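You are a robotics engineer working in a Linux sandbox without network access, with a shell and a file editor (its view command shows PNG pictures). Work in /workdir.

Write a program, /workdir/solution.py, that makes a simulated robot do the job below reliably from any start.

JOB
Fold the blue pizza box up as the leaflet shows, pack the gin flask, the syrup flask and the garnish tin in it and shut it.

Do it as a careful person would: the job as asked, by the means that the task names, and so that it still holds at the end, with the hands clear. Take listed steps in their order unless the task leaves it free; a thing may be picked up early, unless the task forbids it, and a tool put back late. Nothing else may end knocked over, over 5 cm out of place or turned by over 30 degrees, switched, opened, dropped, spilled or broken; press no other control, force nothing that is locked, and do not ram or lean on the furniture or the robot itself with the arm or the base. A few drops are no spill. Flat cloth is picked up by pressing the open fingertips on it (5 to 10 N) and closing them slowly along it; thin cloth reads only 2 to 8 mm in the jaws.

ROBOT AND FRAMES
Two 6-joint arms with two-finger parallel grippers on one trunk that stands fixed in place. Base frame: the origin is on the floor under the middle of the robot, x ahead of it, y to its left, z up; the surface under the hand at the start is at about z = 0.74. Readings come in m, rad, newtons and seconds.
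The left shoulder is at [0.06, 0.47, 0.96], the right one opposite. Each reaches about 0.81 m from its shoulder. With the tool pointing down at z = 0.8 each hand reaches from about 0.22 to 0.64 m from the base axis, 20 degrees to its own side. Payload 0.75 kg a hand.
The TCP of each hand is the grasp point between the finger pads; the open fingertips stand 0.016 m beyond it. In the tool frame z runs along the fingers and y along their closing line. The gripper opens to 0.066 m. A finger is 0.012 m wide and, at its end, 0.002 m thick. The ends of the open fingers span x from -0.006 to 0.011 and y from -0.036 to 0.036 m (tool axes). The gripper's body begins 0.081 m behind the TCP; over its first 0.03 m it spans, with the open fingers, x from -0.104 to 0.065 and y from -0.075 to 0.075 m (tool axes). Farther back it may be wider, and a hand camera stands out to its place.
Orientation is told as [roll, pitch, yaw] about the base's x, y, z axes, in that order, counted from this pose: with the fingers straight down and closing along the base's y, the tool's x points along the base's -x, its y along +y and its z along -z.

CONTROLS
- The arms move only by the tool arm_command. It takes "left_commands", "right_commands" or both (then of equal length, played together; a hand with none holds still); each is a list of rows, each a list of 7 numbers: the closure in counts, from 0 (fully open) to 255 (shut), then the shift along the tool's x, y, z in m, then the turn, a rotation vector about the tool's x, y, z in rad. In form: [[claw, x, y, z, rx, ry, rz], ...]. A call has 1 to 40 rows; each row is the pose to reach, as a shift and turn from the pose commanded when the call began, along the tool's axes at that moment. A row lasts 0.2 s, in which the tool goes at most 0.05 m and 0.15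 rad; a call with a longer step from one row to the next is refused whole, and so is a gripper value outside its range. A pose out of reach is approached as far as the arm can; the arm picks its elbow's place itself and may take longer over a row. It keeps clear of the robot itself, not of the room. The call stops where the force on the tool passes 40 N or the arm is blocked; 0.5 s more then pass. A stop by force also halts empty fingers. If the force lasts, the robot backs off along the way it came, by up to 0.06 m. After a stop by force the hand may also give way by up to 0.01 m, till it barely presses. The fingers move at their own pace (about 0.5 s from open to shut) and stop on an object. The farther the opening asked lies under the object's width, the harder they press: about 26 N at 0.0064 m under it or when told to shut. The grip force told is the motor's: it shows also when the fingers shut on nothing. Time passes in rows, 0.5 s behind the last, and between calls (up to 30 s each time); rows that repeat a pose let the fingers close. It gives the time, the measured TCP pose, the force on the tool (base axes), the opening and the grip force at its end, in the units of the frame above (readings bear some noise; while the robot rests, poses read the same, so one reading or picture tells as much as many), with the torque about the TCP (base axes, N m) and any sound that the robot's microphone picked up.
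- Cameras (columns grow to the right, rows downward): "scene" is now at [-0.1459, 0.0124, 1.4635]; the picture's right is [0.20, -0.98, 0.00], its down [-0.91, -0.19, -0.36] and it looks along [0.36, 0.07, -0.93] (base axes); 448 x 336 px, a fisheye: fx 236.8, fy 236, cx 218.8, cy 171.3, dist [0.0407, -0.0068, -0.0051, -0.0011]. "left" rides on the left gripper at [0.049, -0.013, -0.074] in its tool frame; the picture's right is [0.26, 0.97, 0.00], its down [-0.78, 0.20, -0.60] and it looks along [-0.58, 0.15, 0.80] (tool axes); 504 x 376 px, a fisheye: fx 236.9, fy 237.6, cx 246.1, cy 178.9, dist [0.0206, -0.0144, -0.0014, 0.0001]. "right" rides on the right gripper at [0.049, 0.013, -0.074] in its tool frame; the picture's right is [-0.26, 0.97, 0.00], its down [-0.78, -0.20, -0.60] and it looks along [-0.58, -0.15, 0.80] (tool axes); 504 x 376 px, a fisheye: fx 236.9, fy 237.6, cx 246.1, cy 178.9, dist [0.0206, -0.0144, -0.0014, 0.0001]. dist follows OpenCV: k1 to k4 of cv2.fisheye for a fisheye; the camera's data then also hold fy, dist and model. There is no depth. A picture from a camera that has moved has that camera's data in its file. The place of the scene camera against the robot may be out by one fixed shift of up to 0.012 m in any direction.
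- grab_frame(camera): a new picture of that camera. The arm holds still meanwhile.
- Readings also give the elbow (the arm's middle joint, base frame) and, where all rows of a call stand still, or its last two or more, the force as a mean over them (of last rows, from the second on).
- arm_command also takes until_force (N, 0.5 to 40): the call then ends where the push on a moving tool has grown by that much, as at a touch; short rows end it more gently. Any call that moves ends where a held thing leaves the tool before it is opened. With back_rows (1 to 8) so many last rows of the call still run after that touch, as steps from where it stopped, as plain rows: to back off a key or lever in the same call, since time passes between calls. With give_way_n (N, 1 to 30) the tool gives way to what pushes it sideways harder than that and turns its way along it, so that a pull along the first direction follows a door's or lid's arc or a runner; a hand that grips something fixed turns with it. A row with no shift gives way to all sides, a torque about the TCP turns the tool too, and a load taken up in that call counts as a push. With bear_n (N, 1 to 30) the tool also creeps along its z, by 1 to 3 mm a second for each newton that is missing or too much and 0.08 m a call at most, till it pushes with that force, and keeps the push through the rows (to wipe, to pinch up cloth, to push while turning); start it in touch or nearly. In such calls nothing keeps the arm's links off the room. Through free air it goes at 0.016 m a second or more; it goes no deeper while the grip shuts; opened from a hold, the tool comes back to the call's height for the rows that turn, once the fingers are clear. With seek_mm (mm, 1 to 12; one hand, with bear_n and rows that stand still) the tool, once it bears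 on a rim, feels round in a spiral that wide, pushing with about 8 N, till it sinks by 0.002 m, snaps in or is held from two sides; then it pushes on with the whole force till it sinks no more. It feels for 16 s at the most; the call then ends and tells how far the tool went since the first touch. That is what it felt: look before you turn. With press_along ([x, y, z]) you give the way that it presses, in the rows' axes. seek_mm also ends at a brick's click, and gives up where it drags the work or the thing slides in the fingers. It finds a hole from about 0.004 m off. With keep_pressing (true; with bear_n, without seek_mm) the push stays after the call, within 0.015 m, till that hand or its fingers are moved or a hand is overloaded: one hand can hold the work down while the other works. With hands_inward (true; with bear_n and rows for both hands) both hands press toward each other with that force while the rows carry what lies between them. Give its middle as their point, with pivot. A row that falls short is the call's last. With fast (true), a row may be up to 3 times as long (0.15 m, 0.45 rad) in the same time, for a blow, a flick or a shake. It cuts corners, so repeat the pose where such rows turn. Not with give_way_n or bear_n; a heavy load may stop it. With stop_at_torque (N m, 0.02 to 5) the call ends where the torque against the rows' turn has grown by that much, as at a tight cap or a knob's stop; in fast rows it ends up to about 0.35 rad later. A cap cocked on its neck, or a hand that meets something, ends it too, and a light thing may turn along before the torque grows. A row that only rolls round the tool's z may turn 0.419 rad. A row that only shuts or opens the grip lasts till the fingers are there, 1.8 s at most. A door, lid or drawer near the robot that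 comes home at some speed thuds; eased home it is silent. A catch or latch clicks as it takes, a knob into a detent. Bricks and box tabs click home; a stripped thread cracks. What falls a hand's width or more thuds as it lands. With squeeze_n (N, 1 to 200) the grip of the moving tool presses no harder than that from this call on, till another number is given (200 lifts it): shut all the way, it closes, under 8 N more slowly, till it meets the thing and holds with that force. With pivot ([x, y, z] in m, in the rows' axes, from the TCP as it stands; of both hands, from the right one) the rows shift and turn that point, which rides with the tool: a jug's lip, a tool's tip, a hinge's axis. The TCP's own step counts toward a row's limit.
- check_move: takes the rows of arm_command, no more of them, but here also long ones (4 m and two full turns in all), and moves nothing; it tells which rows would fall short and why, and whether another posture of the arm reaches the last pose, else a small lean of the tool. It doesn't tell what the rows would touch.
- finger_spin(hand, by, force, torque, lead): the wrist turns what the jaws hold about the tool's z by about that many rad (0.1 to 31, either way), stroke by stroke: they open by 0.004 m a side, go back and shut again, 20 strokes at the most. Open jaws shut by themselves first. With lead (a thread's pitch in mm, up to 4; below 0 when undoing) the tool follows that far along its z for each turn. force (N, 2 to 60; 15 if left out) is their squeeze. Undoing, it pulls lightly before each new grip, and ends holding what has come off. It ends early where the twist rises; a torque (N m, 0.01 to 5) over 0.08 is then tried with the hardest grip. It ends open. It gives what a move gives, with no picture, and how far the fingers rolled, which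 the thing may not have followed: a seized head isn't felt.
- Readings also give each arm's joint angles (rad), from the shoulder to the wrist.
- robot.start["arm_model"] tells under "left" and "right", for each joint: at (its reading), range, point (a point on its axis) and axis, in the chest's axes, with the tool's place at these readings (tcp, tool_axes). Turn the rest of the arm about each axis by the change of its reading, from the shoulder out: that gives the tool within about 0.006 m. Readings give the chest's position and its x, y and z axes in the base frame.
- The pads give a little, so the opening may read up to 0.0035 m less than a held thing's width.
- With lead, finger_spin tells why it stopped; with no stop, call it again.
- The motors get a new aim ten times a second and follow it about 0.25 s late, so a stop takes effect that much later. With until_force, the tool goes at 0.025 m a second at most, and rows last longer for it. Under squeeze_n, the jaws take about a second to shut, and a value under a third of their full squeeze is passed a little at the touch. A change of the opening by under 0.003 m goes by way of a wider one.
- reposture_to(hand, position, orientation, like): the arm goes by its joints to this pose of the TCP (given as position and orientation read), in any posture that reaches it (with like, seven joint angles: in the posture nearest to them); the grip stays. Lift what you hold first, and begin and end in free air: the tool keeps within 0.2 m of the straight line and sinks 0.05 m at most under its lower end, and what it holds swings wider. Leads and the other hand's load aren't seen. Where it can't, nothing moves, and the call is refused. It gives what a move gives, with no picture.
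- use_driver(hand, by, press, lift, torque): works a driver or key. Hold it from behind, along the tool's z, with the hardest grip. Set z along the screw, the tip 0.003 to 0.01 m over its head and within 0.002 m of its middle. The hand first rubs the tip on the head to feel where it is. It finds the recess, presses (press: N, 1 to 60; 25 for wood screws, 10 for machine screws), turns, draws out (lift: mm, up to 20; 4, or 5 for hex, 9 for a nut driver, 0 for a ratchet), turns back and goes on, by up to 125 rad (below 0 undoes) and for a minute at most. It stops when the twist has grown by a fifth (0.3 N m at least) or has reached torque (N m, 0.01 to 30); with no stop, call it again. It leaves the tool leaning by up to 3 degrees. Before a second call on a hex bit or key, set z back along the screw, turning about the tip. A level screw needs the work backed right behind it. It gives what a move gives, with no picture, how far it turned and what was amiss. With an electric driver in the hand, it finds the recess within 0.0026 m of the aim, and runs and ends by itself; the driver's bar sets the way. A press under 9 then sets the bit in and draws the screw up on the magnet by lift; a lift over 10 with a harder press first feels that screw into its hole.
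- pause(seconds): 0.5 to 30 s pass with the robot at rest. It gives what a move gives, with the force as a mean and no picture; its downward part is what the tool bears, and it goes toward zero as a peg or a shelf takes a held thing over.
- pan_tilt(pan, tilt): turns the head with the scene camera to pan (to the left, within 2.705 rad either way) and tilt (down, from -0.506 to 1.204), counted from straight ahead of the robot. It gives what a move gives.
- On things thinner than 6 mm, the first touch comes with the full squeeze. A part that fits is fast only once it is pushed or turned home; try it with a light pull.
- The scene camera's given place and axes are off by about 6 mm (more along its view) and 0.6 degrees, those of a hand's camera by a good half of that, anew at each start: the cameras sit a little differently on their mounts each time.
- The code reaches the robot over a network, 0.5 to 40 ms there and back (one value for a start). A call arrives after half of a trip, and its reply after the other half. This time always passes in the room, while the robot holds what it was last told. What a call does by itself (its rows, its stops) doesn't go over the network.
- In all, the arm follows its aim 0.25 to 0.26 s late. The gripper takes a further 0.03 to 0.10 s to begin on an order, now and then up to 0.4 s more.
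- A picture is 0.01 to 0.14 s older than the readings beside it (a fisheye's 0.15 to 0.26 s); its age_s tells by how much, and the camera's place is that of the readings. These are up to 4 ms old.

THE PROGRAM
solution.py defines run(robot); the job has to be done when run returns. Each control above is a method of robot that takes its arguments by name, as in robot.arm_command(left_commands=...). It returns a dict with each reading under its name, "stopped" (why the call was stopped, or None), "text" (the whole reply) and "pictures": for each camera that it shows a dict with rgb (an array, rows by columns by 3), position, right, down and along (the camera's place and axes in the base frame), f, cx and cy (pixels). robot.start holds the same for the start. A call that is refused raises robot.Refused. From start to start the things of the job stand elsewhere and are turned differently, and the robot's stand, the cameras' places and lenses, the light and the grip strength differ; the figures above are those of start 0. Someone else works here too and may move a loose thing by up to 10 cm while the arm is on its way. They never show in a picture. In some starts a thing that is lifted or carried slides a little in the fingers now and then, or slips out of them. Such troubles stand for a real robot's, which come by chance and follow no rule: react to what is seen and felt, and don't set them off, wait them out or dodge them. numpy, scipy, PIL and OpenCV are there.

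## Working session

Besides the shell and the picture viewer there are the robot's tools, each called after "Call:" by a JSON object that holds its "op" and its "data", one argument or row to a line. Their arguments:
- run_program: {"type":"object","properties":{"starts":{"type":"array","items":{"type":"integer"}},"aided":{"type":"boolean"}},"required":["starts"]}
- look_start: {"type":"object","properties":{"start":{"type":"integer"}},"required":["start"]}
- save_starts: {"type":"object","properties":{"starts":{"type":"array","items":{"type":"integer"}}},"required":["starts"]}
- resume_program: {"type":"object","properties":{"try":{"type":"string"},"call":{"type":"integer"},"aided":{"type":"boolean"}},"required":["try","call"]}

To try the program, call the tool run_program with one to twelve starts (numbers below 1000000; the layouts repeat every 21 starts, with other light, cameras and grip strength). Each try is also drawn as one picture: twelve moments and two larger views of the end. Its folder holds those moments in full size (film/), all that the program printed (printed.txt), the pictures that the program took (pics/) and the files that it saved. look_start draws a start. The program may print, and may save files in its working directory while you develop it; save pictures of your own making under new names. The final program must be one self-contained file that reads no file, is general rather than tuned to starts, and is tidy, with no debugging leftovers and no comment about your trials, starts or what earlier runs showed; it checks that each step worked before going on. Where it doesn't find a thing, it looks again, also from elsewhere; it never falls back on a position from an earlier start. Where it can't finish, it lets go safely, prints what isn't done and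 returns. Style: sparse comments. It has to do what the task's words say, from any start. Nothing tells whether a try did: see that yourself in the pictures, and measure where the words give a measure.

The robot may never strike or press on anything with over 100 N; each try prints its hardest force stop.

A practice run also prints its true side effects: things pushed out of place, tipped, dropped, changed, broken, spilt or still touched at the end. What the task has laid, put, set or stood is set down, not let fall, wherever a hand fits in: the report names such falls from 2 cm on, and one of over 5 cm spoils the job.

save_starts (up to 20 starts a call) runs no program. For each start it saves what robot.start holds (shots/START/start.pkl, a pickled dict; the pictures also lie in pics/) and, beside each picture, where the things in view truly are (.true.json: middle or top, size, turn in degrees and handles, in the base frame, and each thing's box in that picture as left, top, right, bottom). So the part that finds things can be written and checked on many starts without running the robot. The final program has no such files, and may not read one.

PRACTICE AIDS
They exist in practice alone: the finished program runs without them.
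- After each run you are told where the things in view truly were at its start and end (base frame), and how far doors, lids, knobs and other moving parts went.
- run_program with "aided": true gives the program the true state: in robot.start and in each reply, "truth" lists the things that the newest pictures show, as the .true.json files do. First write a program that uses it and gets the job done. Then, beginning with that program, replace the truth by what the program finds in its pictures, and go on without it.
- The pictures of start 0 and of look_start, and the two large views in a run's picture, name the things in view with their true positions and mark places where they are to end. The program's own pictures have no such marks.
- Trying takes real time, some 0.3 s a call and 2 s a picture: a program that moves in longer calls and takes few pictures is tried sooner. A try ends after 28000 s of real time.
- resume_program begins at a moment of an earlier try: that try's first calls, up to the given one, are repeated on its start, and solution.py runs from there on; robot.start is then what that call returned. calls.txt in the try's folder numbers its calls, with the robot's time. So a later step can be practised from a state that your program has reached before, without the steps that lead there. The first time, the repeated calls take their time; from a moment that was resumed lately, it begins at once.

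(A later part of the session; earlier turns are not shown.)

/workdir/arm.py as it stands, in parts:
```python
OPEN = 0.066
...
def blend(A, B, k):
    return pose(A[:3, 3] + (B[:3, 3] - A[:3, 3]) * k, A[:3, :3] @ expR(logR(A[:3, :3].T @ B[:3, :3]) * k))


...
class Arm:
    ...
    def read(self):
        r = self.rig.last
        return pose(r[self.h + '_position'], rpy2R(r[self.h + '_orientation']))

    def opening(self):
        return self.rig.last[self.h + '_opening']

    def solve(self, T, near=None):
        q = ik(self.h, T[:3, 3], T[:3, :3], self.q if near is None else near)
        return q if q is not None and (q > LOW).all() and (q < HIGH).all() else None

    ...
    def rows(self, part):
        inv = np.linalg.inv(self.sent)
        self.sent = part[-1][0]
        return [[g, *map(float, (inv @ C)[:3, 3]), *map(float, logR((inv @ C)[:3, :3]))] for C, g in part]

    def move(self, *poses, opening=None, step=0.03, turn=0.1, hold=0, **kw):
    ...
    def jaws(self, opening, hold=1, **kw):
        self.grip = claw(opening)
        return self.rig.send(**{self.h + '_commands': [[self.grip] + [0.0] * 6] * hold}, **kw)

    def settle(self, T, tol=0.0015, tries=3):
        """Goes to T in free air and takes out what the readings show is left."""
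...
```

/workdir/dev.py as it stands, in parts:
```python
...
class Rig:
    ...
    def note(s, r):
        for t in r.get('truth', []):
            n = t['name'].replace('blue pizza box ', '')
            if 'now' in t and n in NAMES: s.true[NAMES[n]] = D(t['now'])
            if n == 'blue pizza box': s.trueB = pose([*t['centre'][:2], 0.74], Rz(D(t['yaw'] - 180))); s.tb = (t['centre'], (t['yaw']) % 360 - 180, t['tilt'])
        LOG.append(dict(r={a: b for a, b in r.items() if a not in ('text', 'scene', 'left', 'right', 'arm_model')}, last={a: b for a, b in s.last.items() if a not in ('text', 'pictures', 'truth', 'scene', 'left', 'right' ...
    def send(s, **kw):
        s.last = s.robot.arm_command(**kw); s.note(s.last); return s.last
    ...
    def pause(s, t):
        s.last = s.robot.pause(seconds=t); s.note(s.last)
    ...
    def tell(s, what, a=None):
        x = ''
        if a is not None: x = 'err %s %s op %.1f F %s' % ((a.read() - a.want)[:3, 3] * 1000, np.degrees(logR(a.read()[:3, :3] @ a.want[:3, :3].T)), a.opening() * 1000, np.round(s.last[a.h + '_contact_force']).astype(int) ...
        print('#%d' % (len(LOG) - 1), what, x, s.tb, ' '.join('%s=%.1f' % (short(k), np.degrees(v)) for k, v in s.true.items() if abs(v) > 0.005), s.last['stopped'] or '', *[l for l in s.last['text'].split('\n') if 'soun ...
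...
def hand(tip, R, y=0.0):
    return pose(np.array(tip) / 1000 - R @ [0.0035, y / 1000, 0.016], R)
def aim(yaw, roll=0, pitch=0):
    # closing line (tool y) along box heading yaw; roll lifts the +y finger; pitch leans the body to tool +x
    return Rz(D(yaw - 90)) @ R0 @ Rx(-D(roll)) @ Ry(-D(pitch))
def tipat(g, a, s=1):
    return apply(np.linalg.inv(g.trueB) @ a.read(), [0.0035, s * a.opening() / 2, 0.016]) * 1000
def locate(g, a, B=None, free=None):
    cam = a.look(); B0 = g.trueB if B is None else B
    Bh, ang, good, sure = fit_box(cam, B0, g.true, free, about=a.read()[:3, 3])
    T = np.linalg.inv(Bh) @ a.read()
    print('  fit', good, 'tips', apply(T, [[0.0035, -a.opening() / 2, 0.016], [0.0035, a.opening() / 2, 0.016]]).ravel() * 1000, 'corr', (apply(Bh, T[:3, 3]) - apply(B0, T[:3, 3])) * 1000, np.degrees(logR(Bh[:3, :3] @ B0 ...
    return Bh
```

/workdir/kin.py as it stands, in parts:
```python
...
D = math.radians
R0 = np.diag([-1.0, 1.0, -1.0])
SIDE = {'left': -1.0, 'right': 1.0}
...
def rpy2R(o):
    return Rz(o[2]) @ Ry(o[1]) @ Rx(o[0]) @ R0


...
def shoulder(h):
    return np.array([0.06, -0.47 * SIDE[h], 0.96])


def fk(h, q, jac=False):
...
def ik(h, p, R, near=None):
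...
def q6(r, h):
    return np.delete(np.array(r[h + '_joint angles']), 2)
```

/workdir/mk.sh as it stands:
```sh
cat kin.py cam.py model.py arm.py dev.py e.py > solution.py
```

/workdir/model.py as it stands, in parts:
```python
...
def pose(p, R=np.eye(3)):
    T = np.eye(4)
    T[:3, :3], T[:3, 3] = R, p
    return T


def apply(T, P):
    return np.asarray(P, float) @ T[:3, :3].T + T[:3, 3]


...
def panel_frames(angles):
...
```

Call:
{"op": "run_program", "data": {
  "starts": [3],
  "aided": true
}}

```text
start 3: the program ran to its end; ended at 40 s after 55 calls; force stops 3, the hardest at 43 N; side effects: none; picture: runs/025_start3/film.png
truly, at the start (base frame, m): blue pizza box middle [0.352, -0.12, 0.741], turned 174.0 degrees; gin flask middle [0.299, 0.174, 0.751], turned 25.0 degrees; blue pizza box inside top [0.352, -0.122, 0.743], turned 174.0 degrees; syrup flask middle [0.469, 0.218, 0.751], turned -167.0 degrees; garnish tin middle [0.309, 0.311, 0.752], turned 52.0 degrees; blue pizza box front wall middle [0.365, 0.002, 0.741], turned to -0.0 degrees (shut 90.0, open 0.0); blue pizza box right side middle [0.236, -0.108, 0.741], turned to 0.0 degrees (shut 90.0, open 0.0); blue pizza box left side middle [0.469, -0.132, 0.741], turned to 0.0 degrees (shut 90.0, open 0.0); blue pizza box wall top middle [0.368, 0.03, 0.741], turned to -0.0 degrees (shut 90.0, open 0.0); blue pizza box back wall middle [0.34, -0.242, 0.741], turned to -0.0 degrees (shut 90.0, open 0.0); blue pizza box right front ear middle [0.248, 0.014, 0.741], turned to -0.0 degrees (shut 90.0, open 0.0); blue pizza box inner wall middle [0.371, 0.059, 0.741], turned to 0.0 degrees (shut 90.0, open 0.0); blue pizza box left front ear middle [0.481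, -0.01, 0.741], turned to -0.0 degrees (shut 90.0, open 0.0); blue pizza box right back ear middle [0.223, -0.229, 0.741], turned to 0.0 degrees (shut 90.0, open 0.0); blue pizza box left back ear middle [0.456, -0.253, 0.741], turned to 0.0 degrees (shut 90.0, open 0.0); leaflet middle [0.643, -0.186, 0.873], turned -92.0 degrees
truly, at the end (base frame, m): blue pizza box middle [0.352, -0.12, 0.741], turned 174.0 degrees; gin flask middle [0.299, 0.174, 0.751], turned 25.0 degrees; blue pizza box inside top [0.352, -0.122, 0.743], turned 174.0 degrees; syrup flask middle [0.469, 0.218, 0.751], turned -167.0 degrees; garnish tin middle [0.309, 0.311, 0.752], turned 52.0 degrees; blue pizza box left back ear middle [0.456, -0.253, 0.741], turned to 0.0 degrees (shut 90.0, open 0.0); blue pizza box left side middle [0.469, -0.132, 0.741], turned to 0.0 degrees (shut 90.0, open 0.0); blue pizza box back wall middle [0.34, -0.242, 0.741], turned to -0.0 degrees (shut 90.0, open 0.0); blue pizza box left lid wing middle [0.434, -0.372, 0.741], turned to 0.0 degrees (shut 90.0, open 0.0); leaflet middle [0.643, -0.186, 0.873], turned -92.0 degrees; blue pizza box left front ear middle [0.481, -0.01, 0.741], turned to -0.0 degrees (shut 90.0, open 0.0); blue pizza box lid middle [0.328, -0.358, 0.741], turned to 0.0 degrees (shut 90.0, open 0.0); blue pizza box front wall middle [0.365, 0.002, 0.741], turned to -0.0 degrees (shut 90.0, open 0.0); blue pizza box right back ear middle [0.223, -0.229, 0.741], turned to 0.0 degrees (shut 90.0, open 0.0); blue pizza box right side middle [0.236, -0.108, 0.741], turned to 0.0 degrees (shut 90.0, open 0.0); blue pizza box wall top middle [0.368, 0.03, 0.741], turned to -0.0 degrees (shut 90.0, open 0.0)
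truly, parts that move: blue pizza box front wall turns from 90 (shut) to 0 (open) degrees: -0 at the start, -0 to -0 on the way, -0 at the end; blue pizza box right side turns from 90 (shut) to 0 (open) degrees: 0 at the start, 0 to 0 on the way, 0 at the end; blue pizza box left side turns from 90 (shut) to 0 (open) degrees: 0 at the start, 0 to 0 on the way, 0 at the end; blue pizza box wall top turns from 90 (shut) to 0 (open) degrees: -0 at the start, -0 to -0 on the way, -0 at the end; blue pizza box back wall turns from 90 (shut) to 0 (open) degrees: -0 at the start, -0 to -0 on the way, -0 at the end; blue pizza box right front ear turns from 90 (shut) to 0 (open) degrees: -0 at the start, -0 to -0 on the way, -0 at the end; blue pizza box inner wall turns from 90 (shut) to 0 (open) degrees: 0 at the start, 0 to 0 on the way, 0 at the end; blue pizza box left front ear turns from 90 (shut) to 0 (open) degrees: -0 at the start, -0 to -0 on the way, -0 at the end
7 -0.1  1.5]
-6 -1 [153.9 -67.3   1.6] [-1. -1.  4.]   fit 169 tips [ 88.1 -67.    7.9 153.8 -68.6   1.8] corr [-0.1  0.1 -0.7] [ 0.7 -0.1  1.5]
-6 -5 [153.9 -67.3   0.5] [-16. -10.  10.]   fit 168 tips [ 88.6 -67.6   6.9 153.7 -68.9   0.7] corr [ 0.3  0.4 -0.4] [ 0.8 -0.2  1.5]
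-6 -12 [154.1 -67.4   0.3] [-17. -12.  19.]   fit 168 tips [ 89.5 -67.5   6.8 153.7 -68.9   0.8] corr [ 0.4  0.3 -0.8] [ 0.7 -0.2  1.5]
-6 -20 [154.1 -67.4  -0. ] [-21. -14.  29.]   fit 168 tips [ 90.6 -67.4   6.5 153.6 -69.1   0.7] corr [ 0.6  0.8 -0.9] [ 0.8 -0.2  1.5]
-6 -28 [153.9 -67.3   0.3] [ 0. -1.  5.] stopped in row 1 (right hand): the force on the tool passed its limit at 40 N (the readings are from after the stop); the commanded pose is now the measured one  fit 171 tips [ 88.9 -66.5   7.1 153.7 -68.7   1.1] corr [ 0.3  0.4 -0.8] [ 0.6 -0.2  1.5]
-6 -12 [154.  -67.5   0.3] [ 0.  0. 20.]   fit 169 tips [ 90.  -66.7   6.4 153.6 -68.8   0.7] corr [ 0.3  0.2 -0.6] [ 0.8 -0.2  1.5]
-6 -4 [153.7 -67.3   0.7] [ 6.  4. -6.]   fit 169 tips [ 87.4 -67.5   7.7 153.1 -68.8   1.4] corr [-0.1 -0.2 -0.7] [ 0.7 -0.2  1.5]
-20 4 [149.3 -71.8   3.3] [-10.  -6.   5.]   fit 198 tips [ 87.2 -71.1  26.3 149.  -73.6   3.3] corr [ 0.4  0.6 -0.4] [ 1.2 -0.3  1.5]
-20 -1 [149.1 -72.    1.1] [-8. -5.  9.]   fit 198 tips [ 87.7 -71.6  24.1 148.7 -74.2   1.5] corr [ 0.6  1.  -0.6] [ 1.2 -0.3  1.4]
-20 -5 [149.3 -72.    0.9] [-22. -13.  14.]   fit 198 tips [ 88.6 -71.5  23.8 148.7 -74.1   1.5] corr [ 0.7  0.9 -0.8] [ 1.2 -0.2  1.5]
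-20 -12 [149.3 -72.    1. ] [4. 2. 4.] stopped in row 1 (right hand): the force on the tool passed its limit at 40 N (the readings are from after the stop); the commanded pose is now the measured one  fit 197 tips [ 88.1 -71.   24.5 148.7 -73.9   1.7] corr [ 0.5  0.7 -0.7] [ 1.3 -0.3  1.5]
-20 -20 [149.4 -71.9   0.7] [-8. -8. 30.]   fit 197 tips [ 90.7 -70.9  22.7 148.7 -73.9   1.6] corr [ 0.8  0.8 -1.1] [ 1.1 -0.2  1.5]
-20 -28 [149.3 -71.7   1. ] [4. 3. 5.] stopped in row 1 (right hand): the force on the tool passed its limit at 43 N (the readings are from after the stop); the commanded pose is now the measured one  fit 196 tips [ 91.1 -70.6  23.  147.9 -73.7   2.1] corr [ 1.4  1.  -1. ] [ 1.2 -0.5  1.5]
-20 -12 [149.4 -71.2   0.9] [-12.  -9.  19.]   fit 197 tips [ 89.8 -70.1  23.1 148.9 -73.3   1.6] corr [ 0.5  0.9 -0.7] [ 1.1 -0.2  1.5]
-20 -4 [149.4 -71.1   1.2] [ 0.  0. -3.]   fit 197 tips [ 87.3 -70.2  24.4 148.9 -72.6   1.8] corr [ 0.5  0.9 -0.5] [ 1.2 -0.3  1.5]
```

```bash
cd /workdir; sed -n '/^class Bot/,/^def /p' runs/009_start3/solution.py | head -50; python3 - <<'E'
import pickle
L=pickle.load(open('runs/009_start3/log.pkl','rb')); print(len(L),type(L[5]),[ (k,type(v).__name__) for k,v in L[5].items()] if isinstance(L[5],dict) else [type(x) for x in L[5]])
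E
```

```text
class Bot:
    def __init__(s, robot):
        s.r = robot; s.last = robot.start
        s.cmd = {h: [s.pos(h), s.rot(h)] for h in SIDE}
        if s.last['t'] == 0:
            for h in SIDE: s.cmd[h][1] = R0.copy()
        s.grip = {h: int(round(255 * (1 - min(1, s.last[h + '_opening'] / 0.066)))) for h in SIDE}
        s.log('start', s.last)
    def log(s, what, r, **k):
        LOG.append(dict(what=what, r={a: b for a, b in r.items() if a not in ('text', 'scene', 'left', 'right')}, cmd={h: [x.copy() for x in s.cmd[h]] for h in SIDE}, last={a: b for a, b in s.last.items() if a not in ('text', 'pictures', 'truth', 'scene', 'left', 'right')}, **k))
    def save(s): pickle.dump(LOG, open('log.pkl', 'wb'))
    def pos(s, h): return np.array(s.last[h + '_position'])
    def rot(s, h): return rpy2R(s.last[h + '_orientation'])
    def pic(s, c):
        r = s.r.grab_frame(camera=c); s.log('pic', r, cam=c); return r['pictures'][c]
    def pause(s, t):
        s.last = s.r.pause(seconds=t); s.log('pause', s.last); return s.last
    def path(s, h, pts, step=0.04, astep=0.14, hold=0, quiet=False, **kw):
        p0, Ra = s.cmd[h]; pc, Rc = p0, Ra; rows = []
        g = s.grip[h]
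        for p, R, gg in pts:
            p = pc if p is None else np.array(p, float); R = Rc if R is None else R
            g0 = g; g = g if gg is None else gg
            rv = logR(Rc.T @ R)
            n = max(1, int(math.ceil(max(np.linalg.norm(p - pc) / step, np.linalg.norm(rv) / astep))))
            for k in range(1, n + 1):
                pk, Rk = pc + (p - pc) * k / n, Rc @ expR(rv * k / n)
                if ik(h, pk, Rk) is None: raise Exception('out of reach %s %s' % (h, pk))
                rows.append([int(g0 + (g - g0) * k / n)] + list(map(float, Ra.T @ (pk - p0))) + list(map(float, logR(Ra.T @ Rk))))
            pc, Rc = p, R
        rows += [rows[-1]] * hold
        s.last = s.r.arm_command(**{h + '_commands': rows}, **kw)
        s.cmd[h] = [pc, Rc]; s.grip[h] = g
        s.log('move', s.last, h=h, kw=kw)
        if not quiet: print('%.1f' % s.last['t'], h[0], 'cmd', np.round(pc * 1000, 1), 'err', np.round((s.pos(h) - pc) * 1000, 1), np.round(np.degrees(logR(s.rot(h) @ Rc.T)), 1), 'F', s.last[h + '_contact_force'], 'op', s.last[h + '_opening'], s.last['stopped'] or '', s.last.get('sound', ''))
        if s.last['stopped'] or 'bear_n' in kw: s.cmd[h] = [s.pos(h), Rc]
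        return s.last
    def move(s, h, p=None, R=None, g=None, **kw): return s.path(h, [(p, R, g)], **kw)
def angles(r):
160 <class 'dict'> [('what', 'str'), ('r', 'dict'), ('cmd', 'dict'), ('last', 'dict'), ('cam', 'str')]
```

```bash
cd /workdir; cat > an6.py <<'E'
exec(open('kin.py').read())
import pickle
np.set_printoptions(suppress=True, linewidth=200, precision=2)
for st in (0,1,3):
  L=pickle.load(open(f'runs/009_start{st}/log.pkl','rb'))
  for h in SIDE:
    X=[];Y=[];Q=[]
    for e in L:
        if e['what']!='move' or e['h']!=h: continue
        r=e['last']; q=ik(h,np.array(r[h+'_position']),rpy2R(r[h+'_orientation']),q6(r,h)); qc=ik(h,*e['cmd'][h],q)
        J=fk(h,q,True)[2]; tau=J.T@np.r_[r[h+'_contact_force'],r[h+'_ft_torque']]
        X.append(q-qc);Y.append(tau);Q.append(q)
    X,Y=np.array(X),np.array(Y)
    out=[]
    for j in range(6):
        A=np.c_[X[:,j],np.ones(len(X))]; c=np.linalg.lstsq(A,Y[:,j],rcond=None)[0]; out.append((c[0],c[1],(A@c-Y[:,j]).std(),Y[:,j].std()))
    print(st,h,'K',np.array(out)[:,0],'off',np.array(out)[:,1],'res',np.array(out)[:,2],'sd',np.array(out)[:,3])
E
python3 an6.py
```

```text
0 left K [ 176.95  -32.9   156.63   -0.74 -130.93   -2.64] off [0.08 1.19 0.17 0.01 1.45 0.  ] res [0.72 1.29 3.81 0.13 3.15 0.04] sd [0.92 1.46 4.53 0.13 3.42 0.05]
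0 right K [  41.89  -33.8   240.45   -4.41 -260.46   -0.71] off [ 0.07  1.09  1.64 -0.01  3.15 -0.01] res [0.66 2.16 3.64 0.23 3.33 0.04] sd [0.67 2.28 4.9  0.23 3.82 0.04]
1 left K [ 53.65 -32.75 169.28   0.2  -71.81  -1.47] off [ 0.39  1.2   1.8  -0.09  1.81  0.  ] res [1.33 1.95 4.11 0.35 3.7  0.05] sd [1.34 2.06 5.02 0.35 3.78 0.05]
1 right K [ -37.9    -7.14  262.63  -19.82 -148.39    1.59] off [-0.16  0.47  0.62 -0.05  1.33 -0.01] res [0.95 1.46 2.49 0.36 2.33 0.05] sd [0.96 1.47 3.87 0.38 2.56 0.05]
3 left K [ 100.07  -10.54  349.89   10.57 -288.8    -1.52] off [-0.03  0.97 -0.55  0.06  2.71 -0.  ] res [1.29 2.04 2.98 0.24 2.92 0.06] sd [1.32 2.05 4.59 0.25 3.5  0.06]
3 right K [  40.64   17.49  335.79  -11.07 -115.42   -0.49] off [ 0.14  0.48  0.9   0.14  1.06 -0.01] res [0.87 1.05 1.66 0.38 2.01 0.05] sd [0.88 1.09 3.45 0.39 2.11 0.05]
```

```bash
cd /workdir
python3 - <<'E'
s=open('dev.py').read()
s=s.replace("true=dict(s.true), trueB=s.trueB))","true=dict(s.true), trueB=s.trueB, sent={h: getattr(s, h).sent.copy() for h in SIDE if hasattr(s, h)}))")
open('dev.py','w').write(s)
E
cat > e.py <<'E'
def main(g):
    a, l = g.right, g.left
    l.move(pose([0.26, 0.25, 1.0], R0))
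    P = np.array([0.505, -0.30, 0.74]); u = P - shoulder('right'); u[2] = 0; u /= np.linalg.norm(u); t = np.array([-u[1], u[0], 0])
    yaw = np.degrees(math.atan2(t[1], t[0]))
    H = lambda dr, dt, z: hand(P * 1000 + u * dr + t * dt + [0, 0, z], aim(yaw, -10), 33)
    def say(w):
        q = a.solve(a.read()); qc = a.solve(a.sent); F = np.array(g.last['right_contact_force']); d = (apply(a.read(), [0.0035, a.opening() / 2, 0.016]) - P) * 1000
        print(w, 'dq', (q - qc) * 1000, 'F', np.array([F @ u, F @ t, F[2]]), 'T', np.array(g.last['right_ft_torque']) * 10, 'tip', np.array([d @ u, d @ t, d[2]]), 'op %.1f f %.1f' % (a.opening() * 1000, g.last['right_grasp_force']))
    a.move(H(0, 0, 40)); a.settle(H(0, 0, 10)); say('air')
    a.move(H(0, 0, -18), step=0.01); say('down')
    def raw(dr, dt, **kw):
        C = pose(S[:3, 3] + (u * dr + t * dt) / 1000, S[:3, :3])
        g.send(right_commands=a.rows([(blend(a.sent, C, k / 3), a.grip) for k in (1, 2, 3, 3, 3)]), **kw); say((dr, dt))
    S = a.sent.copy()
    for dt in (10, 20, 30, 0, -10, -20, -30, 0): raw(0, dt)
    for dr in (-5, -10, -15, -20, -10, 0, 5, 0): raw(dr, 0)
    for sq in (2.5, 4, 6, 8):
        a.jaws(0, squeeze_n=sq); g.pause(1); say('sq %.1f' % sq)
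    a.jaws(OPEN); a.move(H(0, 0, 40))
E
sh mk.sh
```

```text
(no output)
```

Call:
{"op": "run_program", "data": {
  "starts": [3],
  "aided": true
}}

```text
start 3: the program ran to its end; ended at 46 s after 30 calls; force stops 1, the hardest at 40 N; side effects: none; picture: runs/026_start3/film.png
truly, at the start (base frame, m): blue pizza box middle [0.352, -0.12, 0.741], turned 174.0 degrees; gin flask middle [0.299, 0.174, 0.751], turned 25.0 degrees; blue pizza box inside top [0.352, -0.122, 0.743], turned 174.0 degrees; syrup flask middle [0.469, 0.218, 0.751], turned -167.0 degrees; garnish tin middle [0.309, 0.311, 0.752], turned 52.0 degrees; blue pizza box front wall middle [0.365, 0.002, 0.741], turned to -0.0 degrees (shut 90.0, open 0.0); blue pizza box right side middle [0.236, -0.108, 0.741], turned to 0.0 degrees (shut 90.0, open 0.0); blue pizza box left side middle [0.469, -0.132, 0.741], turned to 0.0 degrees (shut 90.0, open 0.0); blue pizza box wall top middle [0.368, 0.03, 0.741], turned to -0.0 degrees (shut 90.0, open 0.0); blue pizza box back wall middle [0.34, -0.242, 0.741], turned to -0.0 degrees (shut 90.0, open 0.0); blue pizza box right front ear middle [0.248, 0.014, 0.741], turned to -0.0 degrees (shut 90.0, open 0.0); blue pizza box inner wall middle [0.371, 0.059, 0.741], turned to 0.0 degrees (shut 90.0, open 0.0); blue pizza box left front ear middle [0.481, -0.01, 0.741], turned to -0.0 degrees (shut 90.0, open 0.0); blue pizza box right back ear middle [0.223, -0.229, 0.741], turned to 0.0 degrees (shut 90.0, open 0.0); blue pizza box left back ear middle [0.456, -0.253, 0.741], turned to 0.0 degrees (shut 90.0, open 0.0); leaflet middle [0.643, -0.186, 0.873], turned -92.0 degrees
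truly, at the end (base frame, m): blue pizza box middle [0.352, -0.12, 0.741], turned 174.0 degrees; gin flask middle [0.299, 0.174, 0.751], turned 25.0 degrees; blue pizza box inside top [0.352, -0.122, 0.743], turned 174.0 degrees; syrup flask middle [0.469, 0.218, 0.751], turned -167.0 degrees; garnish tin middle [0.309, 0.311, 0.752], turned 52.0 degrees; blue pizza box left back ear middle [0.456, -0.253, 0.741], turned to 0.0 degrees (shut 90.0, open 0.0); blue pizza box left lid wing middle [0.434, -0.372, 0.741], turned to 0.0 degrees (shut 90.0, open 0.0); leaflet middle [0.654, -0.19, 0.873], turned -89.0 degrees; blue pizza box lid middle [0.328, -0.358, 0.741], turned to 0.0 degrees (shut 90.0, open 0.0); blue pizza box left side middle [0.469, -0.132, 0.741], turned to 0.0 degrees (shut 90.0, open 0.0); blue pizza box back wall middle [0.34, -0.242, 0.741], turned to -0.0 degrees (shut 90.0, open 0.0); blue pizza box lid flap middle [0.316, -0.47, 0.741], turned to 0.0 degrees (shut 90.0, open 0.0); blue pizza box right lid wing middle [0.221, -0.35, 0.741], turned to 0.0 degrees (shut 90.0, open 0.0); blue pizza box right back ear middle [0.223, -0.229, 0.741], turned to 0.0 degrees (shut 90.0, open 0.0); blue pizza box left front ear middle [0.481, -0.01, 0.741], turned to -0.0 degrees (shut 90.0, open 0.0); blue pizza box inner wall middle [0.371, 0.059, 0.741], turned to 0.0 degrees (shut 90.0, open 0.0)
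truly, parts that move: blue pizza box front wall turns from 90 (shut) to 0 (open) degrees: -0 at the start, -0 to -0 on the way, -0 at the end; blue pizza box right side turns from 90 (shut) to 0 (open) degrees: 0 at the start, 0 to 0 on the way, 0 at the end; blue pizza box left side turns from 90 (shut) to 0 (open) degrees: 0 at the start, 0 to 0 on the way, 0 at the end; blue pizza box wall top turns from 90 (shut) to 0 (open) degrees: -0 at the start, -0 to -0 on the way, -0 at the end; blue pizza box back wall turns from 90 (shut) to 0 (open) degrees: -0 at the start, -0 to -0 on the way, -0 at the end; blue pizza box right front ear turns from 90 (shut) to 0 (open) degrees: -0 at the start, -0 to -0 on the way, -0 at the end; blue pizza box inner wall turns from 90 (shut) to 0 (open) degrees: 0 at the start, 0 to 0 on the way, 0 at the end; blue pizza box left front ear turns from 90 (shut) to 0 (open) degrees: -0 at the start, -0 to -0 on the way, -0 at the end
4 -0.8] tip [-0.9 -0.4 10.7] op 66.0 f 0.0
down dq [0. 0. 0. 0. 0. 0.] F [3.3 0.3 2.9] T [ 2.4 -0.1  1.7] tip [0.8 0.3 0.3] op 65.7 f 0.0
(0, 10) dq [-15.3  -1.6   2.   -8.2  -3.3  -4.7] F [ 1.1 -4.2  2.2] T [ 1.6 -0.2  1.2] tip [1.  1.4 0.6] op 65.1 f 0.0
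(0, 20) dq [-5.6 -2.7  3.2 -3.7 -5.2  2.6] F [-4.3 -1.8  0.3] T [ 1.2 -2.   1.6] tip [ 1.4 17.3  0.8] op 66.0 f 0.0
(0, 30) dq [-2.1 -4.7  6.9 -4.  -6.3  5.5] F [-8.  -1.  -0.4] T [ 1.  -2.5  1.1] tip [ 0.7 29.   0.9] op 66.0 f 0.1
(0, 0) dq [ 7.  -1.   0.1 -1.8 -1.8 13.6] F [4.9 0.9 0.6] T [-2.1  2.7 -0.5] tip [1.8 3.6 0.7] op 66.0 f 0.1
(0, -10) dq [10.  -0.7 -0.1  2.1 -2.8  8.3] F [10.4  2.9  0.8] T [-1.6  2.4  0.3] tip [ 1.9 -4.3  0.6] op 66.0 f 0.2
(0, -20) dq [ 6.1 -2.2  2.6  0.9 -2.4  6. ] F [1.5 1.5 1.6] T [-0.9  1.  -0.8] tip [  1.  -16.4   0.7] op 66.0 f 0.0
(0, -30) dq [ 5.  -2.8  3.8  1.  -1.2  4.6] F [-2.6  1.1  1.5] T [-1.2  1.2 -0.3] tip [  0.4 -26.9   0.7] op 66.0 f 0.0
(0, 0) dq [-1.6 -1.1  0.1 -1.1 -6.5  4.2] F [-0.8 -1.4  0.3] T [ 1.1 -2.9  1.4] tip [ 2.5 -0.3  0.7] op 66.0 f 0.1
(-5, 0) dq [ -0.9   5.3 -12.7  -1.2  -5.5  13. ] F [18.9 -1.5 -0.5] T [ 0.3  2.5 -1.6] tip [ 1.4 -0.   0.7] op 65.7 f 0.1
(-10, 0) dq [ -1.    4.7 -12.3   1.4  -5.4  13.2] F [18.9 -0.1 -0.5] T [ 0.7  2.1 -2.2] tip [-3.6  0.5  0.9] op 66.0 f 0.2
(-15, 0) dq [ -1.1   4.9 -11.6   2.5  -6.4  12.4] F [19.5  0.1 -0.9] T [ 0.8  2.7 -2.5] tip [-8.7  0.7  0.6] op 66.0 f 0.1
(-20, 0) dq [-1.1  3.  -9.1  2.6 -6.  12.3] F [18.5  0.7 -2.1] T [ 1.   2.4 -1.7] tip [-14.4   0.7   0.9] op 66.0 f 0.0
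(-10, 0) dq [ -1.  -16.1  10.4  -1.3  -7.    8.2] F [-14.4  -0.2   2.8] T [ 0.9 -3.2  0.8] tip [-8.2  0.1  5.4] op 66.0 f 0.0
(0, 0) dq [ -0.3 -15.6   9.8  -1.2  -6.9   8.7] F [-15.4  -1.1   2.9] T [ 0.8 -3.1  0.7] tip [2.  0.4 5.4] op 66.0 f 0.0
(5, 0) dq [ -0.5 -17.7  13.7  -1.5  -8.4  11. ] F [-15.6  -0.9   3.3] T [ 0.8 -3.1  0.7] tip [6.3 0.2 5.5] op 66.0 f 0.0
(0, 0) dq [-0.2 -3.4 -1.1 -0.3 -1.3  7.3] F [ 7.5 -0.3  0.7] T [-1.2  3.2 -0.8] tip [2.5 0.4 2.1] op 66.0 f 0.1
sq 2.5 dq [ 1.  -2.3  4.1 -3.2 -3.1 10.7] F [ 1.6  1.  -0.6] T [-1.   0.6  0.5] tip [  1. -32.   6.] op 0.0 f 2.9
sq 4.0 dq [ 1.  -2.5  4.6 -3.3 -3.3 10.8] F [ 1.5  0.2 -1.6] T [-0.8  0.3  0.6] tip [  0.9 -32.    6. ] op 0.0 f 2.2
sq 6.0 dq [ 1.  -2.5  4.6 -3.3 -3.3 10.8] F [ 0.9 -0.4 -0.6] T [-0.7  0.4  0.3] tip [  0.9 -32.    6. ] op 0.0 f 1.9
sq 8.0 dq [ 1.  -2.5  4.6 -3.3 -3.3 10.8] F [ 1.1 -1.1 -0.8] T [-1.1  0.3  0.3] tip [  0.9 -32.    6. ] op 0.0 f 2.5
```

```bash
cd /workdir; sed -i 's/P = np.array(\[0.505, -0.30, 0.74\])/P = np.array([0.51, -0.52, 0.74])/; s/H(0, 0, -18)/H(0, 0, -11)/; s/for dt in (10, 20, 30, 0, -10, -20, -30, 0)/for dt in (6, 12, 18, 24, 0, -12, -24, 0)/; s/for dr in (-5, -10, -15, -20, -10, 0, 5, 0)/for dr in (-5, -10, -15, -20, -10, 0)/' e.py; sh mk.sh
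```

```text
(no output)
```

Call:
{"op": "run_program", "data": {
  "starts": [3],
  "aided": true
}}

```text
start 3: the program ran to its end; ended at 49 s after 31 calls; force stops 0; side effects: none; picture: runs/027_start3/film.png
truly, at the start (base frame, m): blue pizza box middle [0.352, -0.12, 0.741], turned 174.0 degrees; gin flask middle [0.299, 0.174, 0.751], turned 25.0 degrees; blue pizza box inside top [0.352, -0.122, 0.743], turned 174.0 degrees; syrup flask middle [0.469, 0.218, 0.751], turned -167.0 degrees; garnish tin middle [0.309, 0.311, 0.752], turned 52.0 degrees; blue pizza box front wall middle [0.365, 0.002, 0.741], turned to -0.0 degrees (shut 90.0, open 0.0); blue pizza box right side middle [0.236, -0.108, 0.741], turned to 0.0 degrees (shut 90.0, open 0.0); blue pizza box left side middle [0.469, -0.132, 0.741], turned to 0.0 degrees (shut 90.0, open 0.0); blue pizza box wall top middle [0.368, 0.03, 0.741], turned to -0.0 degrees (shut 90.0, open 0.0); blue pizza box back wall middle [0.34, -0.242, 0.741], turned to -0.0 degrees (shut 90.0, open 0.0); blue pizza box right front ear middle [0.248, 0.014, 0.741], turned to -0.0 degrees (shut 90.0, open 0.0); blue pizza box inner wall middle [0.371, 0.059, 0.741], turned to 0.0 degrees (shut 90.0, open 0.0); blue pizza box left front ear middle [0.481, -0.01, 0.741], turned to -0.0 degrees (shut 90.0, open 0.0); blue pizza box right back ear middle [0.223, -0.229, 0.741], turned to 0.0 degrees (shut 90.0, open 0.0); blue pizza box left back ear middle [0.456, -0.253, 0.741], turned to 0.0 degrees (shut 90.0, open 0.0); leaflet middle [0.643, -0.186, 0.873], turned -92.0 degrees
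truly, at the end (base frame, m): blue pizza box middle [0.352, -0.12, 0.741], turned 174.0 degrees; gin flask middle [0.299, 0.174, 0.751], turned 25.0 degrees; blue pizza box inside top [0.352, -0.122, 0.743], turned 174.0 degrees; syrup flask middle [0.469, 0.218, 0.751], turned -167.0 degrees; garnish tin middle [0.309, 0.311, 0.752], turned 52.0 degrees; blue pizza box left lid wing middle [0.434, -0.372, 0.741], turned to 0.0 degrees (shut 90.0, open 0.0); blue pizza box lid flap middle [0.316, -0.47, 0.741], turned to 0.0 degrees (shut 90.0, open 0.0); blue pizza box lid middle [0.328, -0.358, 0.741], turned to 0.0 degrees (shut 90.0, open 0.0); blue pizza box left back ear middle [0.456, -0.253, 0.741], turned to 0.0 degrees (shut 90.0, open 0.0); blue pizza box inner wall middle [0.371, 0.059, 0.741], turned to 0.0 degrees (shut 90.0, open 0.0); blue pizza box right front ear middle [0.248, 0.014, 0.741], turned to -0.0 degrees (shut 90.0, open 0.0); blue pizza box back wall middle [0.34, -0.242, 0.741], turned to -0.0 degrees (shut 90.0, open 0.0); blue pizza box right lid wing middle [0.221, -0.35, 0.741], turned to 0.0 degrees (shut 90.0, open 0.0); blue pizza box wall top middle [0.368, 0.03, 0.741], turned to -0.0 degrees (shut 90.0, open 0.0); blue pizza box front wall middle [0.365, 0.002, 0.741], turned to -0.0 degrees (shut 90.0, open 0.0); leaflet middle [0.643, -0.186, 0.873], turned -92.0 degrees
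truly, parts that move: blue pizza box front wall turns from 90 (shut) to 0 (open) degrees: -0 at the start, -0 to -0 on the way, -0 at the end; blue pizza box right side turns from 90 (shut) to 0 (open) degrees: 0 at the start, 0 to 0 on the way, 0 at the end; blue pizza box left side turns from 90 (shut) to 0 (open) degrees: 0 at the start, 0 to 0 on the way, 0 at the end; blue pizza box wall top turns from 90 (shut) to 0 (open) degrees: -0 at the start, -0 to -0 on the way, -0 at the end; blue pizza box back wall turns from 90 (shut) to 0 (open) degrees: -0 at the start, -0 to -0 on the way, -0 at the end; blue pizza box right front ear turns from 90 (shut) to 0 (open) degrees: -0 at the start, -0 to -0 on the way, -0 at the end; blue pizza box inner wall turns from 90 (shut) to 0 (open) degrees: 0 at the start, 0 to 0 on the way, 0 at the end; blue pizza box left front ear turns from 90 (shut) to 0 (open) degrees: -0 at the start, -0 to -0 on the way, -0 at the end
air dq [-3.2  2.5  6.  12.8  4.4 -9.2] F [-11.4  -0.6   1.8] T [-0.4 -2.3  0.6] tip [ 2.   1.3 12.2] op 66.0 f 0.1
down dq [ -0.6 -26.8   6.6  22.5  22.7 -24. ] F [-15.7  -0.1  19.6] T [6.4 6.2 0.4] tip [3.5 2.1 0.3] op 65.4 f 0.0
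(0, 6) dq [ -9.1 -26.2   7.   11.3  19.3 -36.6] F [-15.9  -4.7  20.9] T [6.7 1.4 3.9] tip [ 3.6  2.2 -0. ] op 64.8 f 0.1
(0, 12) dq [-18.8 -26.8   8.4   2.9  17.1 -44.2] F [-12.2  -7.8  20.5] T [6.3 1.7 4.4] tip [3.6 2.1 0.1] op 64.2 f 0.0
(0, 18) dq [-28.6 -25.4   6.3  -3.1  20.4 -46.7] F [-20.6 -10.1  20.5] T [ 5.3 -0.1  3.9] tip [3.6 2.2 0. ] op 63.6 f 0.2
(0, 24) dq [-38.  -25.8   7.6 -11.2  20.1 -49.7] F [-16.4 -15.   20.4] T [4.  0.2 4.9] tip [ 3.5  2.5 -0. ] op 63.3 f 0.1
(0, 0) dq [  4.  -23.6   2.8  11.2  26.4 -24.4] F [-9.6  0.4 22.5] T [6.3 7.  2. ] tip [ 3.7  2.1 -0.2] op 65.1 f 0.0
(0, -12) dq [ 24.  -23.5   1.5  27.6  28.9 -24.9] F [-11.6   7.2  23.3] T [7.9 6.9 3.2] tip [ 3.7  2.3 -0.2] op 66.0 f 0.0
(0, -24) dq [ 44.1 -23.8   2.3  43.4  29.1 -26.5] F [-13.1  14.9  22.3] T [8.5 6.9 3. ] tip [ 3.8  2.2 -0.2] op 66.0 f 0.1
(0, 0) dq [  1.  -23.6   1.6  20.4  23.7 -52.6] F [-16.7   0.1  21.1] T [8.6 0.2 5.4] tip [ 3.8  2.4 -0.1] op 65.4 f 0.2
(-5, 0) dq [  1.6 -18.8  -9.2  17.1  19.1 -36.9] F [ 3.4  1.1 19.1] T [7.7 6.7 2.3] tip [3.7 2.3 0. ] op 65.4 f 0.0
(-10, 0) dq [  1.  -15.6 -17.5  15.2  12.3 -18.9] F [ 9.9  0.1 15.1] T [ 5.4  3.8 -0.1] tip [3.7 2.1 0.4] op 65.4 f 0.2
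(-15, 0) dq [ -0.1 -13.2 -24.5  14.9   3.2  -3.2] F [19.3 -1.  10. ] T [ 3.6  2.4 -2.8] tip [3.6 2.  0.8] op 65.4 f 0.0
(-20, 0) dq [ -0.4 -14.4 -22.2  13.9  -8.2   8.1] F [23.8 -2.   8.3] T [ 3.1  1.5 -3.9] tip [0.7 2.3 0.8] op 65.7 f 0.1
(-10, 0) dq [  0.7 -25.9   3.1  14.9   1.6  -7. ] F [-10.8  -0.4  14.2] T [ 3.7 -2.6  0.5] tip [-0.1  2.5  0.4] op 65.7 f 0.0
(0, 0) dq [  1.4 -29.3  13.5  17.7  25.1 -37.4] F [-26.7   0.6  24.7] T [7.7 0.  4.8] tip [ 0.3  2.1 -0.1] op 65.4 f 0.0
sq 2.5 dq [ 21.3 -22.7   8.6  33.9  25.1 -33.4] F [-16.8   8.1  21.7] T [5.9 3.7 2.9] tip [ 1.1  1.9 -0.1] op 41.4 f 1.9
sq 4.0 dq [ 26.4 -21.3   8.9  29.3  22.9 -17.6] F [-13.3   7.6  21.1] T [6.2 5.1 1.1] tip [ 1.6  1.1 -0.4] op 36.3 f 3.3
sq 6.0 dq [ 29.2 -19.2   7.1  38.2  20.3 -18.4] F [-19.    9.2  17.1] T [3.5 0.4 1.8] tip [ 2.3 -0.7 -0.3] op 27.0 f 3.6
sq 8.0 dq [ 25.3 -14.8   7.3  35.6   8.9  -9.6] F [-13.9  10.5  12.6] T [ 2.4  1.6 -1.7] tip [  4.  -15.7  -0.3] op 0.0 f 6.9
```

```bash
cd /workdir; cat > an7.py <<'E'
exec(open('kin.py').read())
import pickle,sys
np.set_printoptions(suppress=True, linewidth=200, precision=1)
for run,lo,hi in (('016',9,42),('021',12,50),('022',14,46),('023',10,20)):
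    L=pickle.load(open(f'runs/{run}_start3/log.pkl','rb')); print(run)
    for i in range(lo,hi):
        e=L[i]; r=e['last']; s=np.degrees(e['true'].get(('side',1),0))
        if r['right_grasp_force']<1 or e['r'].get('pictures'): continue
        B=e['trueB'][:3,:3]; out=[]
        T={}
        for h in SIDE:
            u=np.array(r[h+'_position'])-shoulder(h); u[2]=0; u/=np.linalg.norm(u); t=np.array([-u[1],u[0],0]); T[h]=(B.T@t,np.array(r[h+'_contact_force'])@t,r[h+'_contact_force'][2])
        N=2*r['right_grasp_force']; t,f,z=T['right']; Fy=(f-N*t[0])/t[1]
        print(i,'s %.1f N %.1f Ft %.1f -> Fy %.1f  Fz %.1f | left Ft %.1f'%(s,N,f,Fy,z,T['left'][1]))
E
python3 an7.py
```

```text
016
11 s -0.0 N 5.0 Ft -3.1 -> Fy 0.2  Fz 5.4 | left Ft 0.7
12 s 2.1 N 5.4 Ft -4.3 -> Fy -1.0  Fz -8.2 | left Ft -0.3
13 s 8.2 N 7.2 Ft -5.0 -> Fy -0.3  Fz -9.8 | left Ft 0.0
24 s -0.0 N 4.0 Ft -2.1 -> Fy 0.8  Fz 5.9 | left Ft -0.4
25 s 3.6 N 4.2 Ft -1.5 -> Fy 1.7  Fz -9.6 | left Ft -0.6
26 s 8.8 N 5.2 Ft -3.6 -> Fy -0.1  Fz -10.5 | left Ft 0.3
38 s 0.4 N 8.8 Ft -5.1 -> Fy 1.1  Fz 2.3 | left Ft -0.5
39 s 7.8 N 8.2 Ft -7.3 -> Fy -2.4  Fz -9.3 | left Ft -0.6
40 s 14.2 N 11.2 Ft -8.4 -> Fy -1.1  Fz -9.4 | left Ft -1.5
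021
13 s 0.8 N 5.8 Ft -2.2 -> Fy 2.2  Fz 3.8 | left Ft -0.3
14 s 4.8 N 6.4 Ft -3.7 -> Fy 0.6  Fz -8.9 | left Ft -0.6
25 s 0.6 N 4.6 Ft -2.2 -> Fy 1.1  Fz 6.1 | left Ft -1.3
26 s 3.1 N 4.2 Ft -3.7 -> Fy -1.2  Fz -8.8 | left Ft -0.4
27 s 4.9 N 6.2 Ft -4.6 -> Fy -0.6  Fz -8.2 | left Ft -0.1
28 s 6.9 N 5.0 Ft -3.4 -> Fy 0.0  Fz -10.0 | left Ft -1.1
29 s 9.2 N 5.8 Ft -4.6 -> Fy -0.9  Fz -9.0 | left Ft -0.5
41 s 0.0 N 5.2 Ft -3.0 -> Fy 0.7  Fz 5.4 | left Ft -1.8
42 s 4.3 N 6.2 Ft -2.7 -> Fy 2.0  Fz -8.4 | left Ft -1.4
43 s 5.8 N 5.6 Ft -3.0 -> Fy 1.1  Fz -9.9 | left Ft -1.5
44 s 7.9 N 5.0 Ft -3.7 -> Fy -0.4  Fz -11.3 | left Ft -1.4
022
15 s 0.2 N 5.0 Ft -2.1 -> Fy 1.2  Fz 6.7 | left Ft -0.2
16 s 1.9 N 6.8 Ft -4.3 -> Fy -0.2  Fz -9.7 | left Ft 0.2
17 s 5.3 N 7.4 Ft -6.2 -> Fy -2.1  Fz -8.8 | left Ft -2.2
18 s 7.3 N 7.6 Ft -6.6 -> Fy -2.3  Fz -9.8 | left Ft -0.5
19 s 8.5 N 7.8 Ft -6.5 -> Fy -2.1  Fz -9.8 | left Ft -0.8
28 s 0.0 N 7.2 Ft -2.1 -> Fy 3.2  Fz 5.2 | left Ft -1.3
29 s 4.3 N 6.0 Ft -2.1 -> Fy 2.3  Fz -8.7 | left Ft -1.6
30 s 1.2 N 6.0 Ft -2.4 -> Fy 1.8  Fz 5.3 | left Ft -2.1
33 s 1.4 N 8.2 Ft -4.1 -> Fy 1.5  Fz 2.7 | left Ft -2.9
34 s 5.8 N 8.8 Ft -6.3 -> Fy -0.9  Fz -8.8 | left Ft -2.7
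35 s 9.2 N 9.8 Ft -8.4 -> Fy -2.8  Fz -9.3 | left Ft -2.3
36 s 11.3 N 10.2 Ft -7.3 -> Fy -1.0  Fz -10.8 | left Ft -2.6
37 s 14.0 N 10.6 Ft -7.8 -> Fy -1.3  Fz -11.2 | left Ft -2.4
38 s 16.9 N 9.8 Ft -8.0 -> Fy -2.1  Fz -10.2 | left Ft -3.2
39 s 21.7 N 9.6 Ft -8.7 -> Fy -3.2  Fz -9.5 | left Ft -4.2
40 s 26.6 N 8.8 Ft -9.1 -> Fy -4.4  Fz -9.1 | left Ft -2.9
41 s 33.2 N 7.8 Ft -8.0 -> Fy -3.8  Fz -7.1 | left Ft -2.5
42 s 36.9 N 8.0 Ft -8.9 -> Fy -4.8  Fz -7.1 | left Ft -2.4
43 s 45.3 N 6.4 Ft -7.3 -> Fy -4.0  Fz -5.9 | left Ft -2.1
44 s 59.1 N 4.6 Ft -8.9 -> Fy -7.9  Fz -3.0 | left Ft -2.5
45 s 80.5 N 4.6 Ft -5.6 -> Fy -3.3  Fz -5.1 | left Ft -3.0
023
13 s 3.9 N 9.8 Ft -7.1 -> Fy -1.3  Fz 1.4 | left Ft -0.9
```

```bash
cd /workdir
cat > e.py <<'E'
def end_of(t):
    F = panel_frames({'front': D(t), 'top': D(t * .5), 'inner': D(t * .45)})
    return apply(F['inner'], [0, 0.202, 0])[1:] * 1000
def main(g):
    a, l = g.left, g.right
    B = g.trueB
    a.move(pose([0.36, 0.16, 0.97], R0))
    L = lambda z: B @ hand([0, -10, z], aim(180, 0, 0))
    l.move(L(80)); l.move(L(10)); l.move(L(-10), step=0.01); g.tell('hold', l)
    H = lambda y, z, roll=-6: B @ hand([0, y, z], aim(90, roll), 33)
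    for sq in (4, 4, 6):
        B = g.trueB
        a.move(H(210, 40), opening=OPEN)
        a.settle(H(206, 12))
        B = locate(g, a, g.trueB)
        a.move(H(203, -2), step=0.005)
        a.jaws(0, hold=1, squeeze_n=sq)
        for t in (0, 1.5, 3, 4.5, 6, 8, 10, 13, 16, 20, 24, 28):
            y, z = end_of(t)
            if t: a.move(H(y + 1, z), step=0.003)
            F = panel_frames(g.true); e = apply(F['inner'], [0, 0.202, 0])[1:] * 1000
            print('  ', t, np.degrees([g.true[k] for k in ('front', 'top', 'inner')]), 'end', e, 'tip', tipat(g, a), 'op %.1f f %.1f Fz %.0f' % (a.opening() * 1000, g.last['left_grasp_force'], g.last['left_contact_force'][2]))
            if a.opening() < 0.015 or (t > 2 and g.true['front'] < D(t / 5)): break
        a.jaws(OPEN, hold=2); a.move(H(215, 70)); g.tell('off')
E
sh mk.sh
```

```text
(no output)
```

Call:
{"op": "run_program", "data": {
  "starts": [12],
  "aided": true
}}

```text
start 12: the program ran to its end; ended at 49 s after 37 calls; force stops 1, the hardest at 40 N; side effects: kit is still touched; picture: runs/028_start12/film.png
truly, at the start (base frame, m): blue pizza box middle [0.321, -0.162, 0.741], turned 170.0 degrees; gin flask middle [0.354, 0.23, 0.751], turned 14.0 degrees; blue pizza box inside top [0.32, -0.164, 0.743], turned 170.0 degrees; syrup flask middle [0.596, 0.126, 0.751], turned 80.0 degrees; garnish tin middle [0.452, 0.112, 0.752], turned 22.0 degrees; blue pizza box front wall middle [0.342, -0.041, 0.741], turned to -0.0 degrees (shut 90.0, open 0.0); blue pizza box inner wall middle [0.352, 0.015, 0.741], turned to 0.0 degrees (shut 90.0, open 0.0); blue pizza box wall top middle [0.347, -0.013, 0.741], turned to -0.0 degrees (shut 90.0, open 0.0); blue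 pizza box left side middle [0.436, -0.182, 0.741], turned to 0.0 degrees (shut 90.0, open 0.0); blue pizza box right side middle [0.205, -0.142, 0.741], turned to -0.0 degrees (shut 90.0, open 0.0); blue pizza box left front ear middle [0.457, -0.062, 0.741], turned to -0.0 degrees (shut 90.0, open 0.0); blue pizza box right front ear middle [0.227, -0.021, 0.741], turned to -0.0 degrees (shut 90.0, open 0.0); blue pizza box back wall middle [0.299, -0.282, 0.741], turned to -0.0 degrees (shut 90.0, open 0.0); blue pizza box left back ear middle [0.415, -0.302, 0.741], turned to 0.0 degrees (shut 90.0, open 0.0); blue pizza box right back ear middle [0.184, -0.262, 0.741], turned to 0.0 degrees (shut 90.0, open 0.0); blue pizza box lid middle [0.279, -0.398, 0.741], turned to 0.0 degrees (shut 90.0, open 0.0)
truly, at the end (base frame, m): blue pizza box middle [0.321, -0.172, 0.741], turned 171.0 degrees; gin flask middle [0.354, 0.23, 0.751], turned 14.0 degrees; blue pizza box inside top [0.321, -0.173, 0.743], turned 171.0 degrees; syrup flask middle [0.596, 0.126, 0.751], turned 80.0 degrees; garnish tin middle [0.452, 0.112, 0.752], turned 22.0 degrees; blue pizza box inner wall middle [0.35, 0.006, 0.742], turned to -0.1 degrees (shut 90.0, open 0.0); blue pizza box wall top middle [0.345, -0.022, 0.742], turned to -0.1 degrees (shut 90.0, open 0.0); blue pizza box front wall middle [0.34, -0.051, 0.742], turned to 0.1 degrees (shut 90.0, open 0.0); blue pizza box left side middle [0.436, -0.19, 0.742], turned to 0.1 degrees (shut 90.0, open 0.0); blue pizza box right side middle [0.205, -0.153, 0.742], turned to 0.1 degrees (shut 90.0, open 0.0); blue pizza box back wall middle [0.301, -0.292, 0.742], turned to 0.0 degrees (shut 90.0, open 0.0); blue pizza box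 left front ear middle [0.456, -0.069, 0.742], turned to 0.1 degrees (shut 90.0, open 0.0); blue pizza box right front ear middle [0.225, -0.032, 0.742], turned to 0.0 degrees (shut 90.0, open 0.0); blue pizza box left back ear middle [0.417, -0.311, 0.742], turned to 0.1 degrees (shut 90.0, open 0.0); blue pizza box lid middle [0.282, -0.408, 0.742], turned to -0.0 degrees (shut 90.0, open 0.0); blue pizza box left lid wing middle [0.387, -0.428, 0.742], turned to 0.1 degrees (shut 90.0, open 0.0)
truly, parts that move: blue pizza box front wall turns from 90 (shut) to 0 (open) degrees: -0 at the start, -0 to 0.1 on the way, 0.1 at the end; blue pizza box inner wall turns from 90 (shut) to 0 (open) degrees: 0 at the start, -0.1 to 0 on the way, -0.1 at the end; blue pizza box wall top turns from 90 (shut) to 0 (open) degrees: -0 at the start, -0.1 to -0 on the way, -0.1 at the end; blue pizza box left side turns from 90 (shut) to 0 (open) degrees: 0 at the start, 0 to 0.1 on the way, 0.1 at the end; blue pizza box right side turns from 90 (shut) to 0 (open) degrees: -0 at the start, -0 to 0.1 on the way, 0.1 at the end; blue pizza box left front ear turns from 90 (shut) to 0 (open) degrees: -0 at the start, -0 to 0.1 on the way, 0.1 at the end; blue pizza box right front ear turns from 90 (shut) to 0 (open) degrees: -0 at the start, -0 to -0 on the way, 0 at the end; blue pizza box back wall turns from 90 (shut) to 0 (open) degrees: -0 at the start, -0 to 0.1 on the way, 0 at the end
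#4 hold err [ 1.7  0.3 13.2] [ 0.9 -0.7 -0.7] op 65.0 F [-15 -16  32] ([0.322, -0.16, 0.741], -10.0, 0)  
  fit 75 tips [  0.6 142.   29.8   3.3 207.4  21.5] corr [-1.6 -4.8 -2.5] [ 0.4 -1.7  2.2]
   0 [ 0. -0. -0.] end [202.   0.] tip [  4.8 161.    5.4] op 0.0 f 0.0 Fz 2
#15 off  ([0.323, -0.16, 0.741], -10.0, 0)  
  fit 76 tips [  0.7 143.   29.7   3.2 208.4  21.1] corr [-1.6 -4.9 -2.4] [ 0.5 -1.5  2.3]
   0 [ 0. -0. -0.] end [202.   0.] tip [  4.7 163.4   4.6] op 0.0 f 6.7 Fz 2
#26 off  ([0.323, -0.16, 0.741], -10.0, 0)  
  fit 69 tips [ -3.6 146.5  22.   -1.3 212.   14.2] corr [-1.6 -4.9 -3. ] [ 0.4 -1.8  2.1]
   0 [ 0.1 -0.1 -0.1] end [202.   0.] tip [  5.5 177.1   2.5] op 0.0 f 7.4 Fz 2
#37 off  ([0.321, -0.172, 0.741], -9.0, 0)
```

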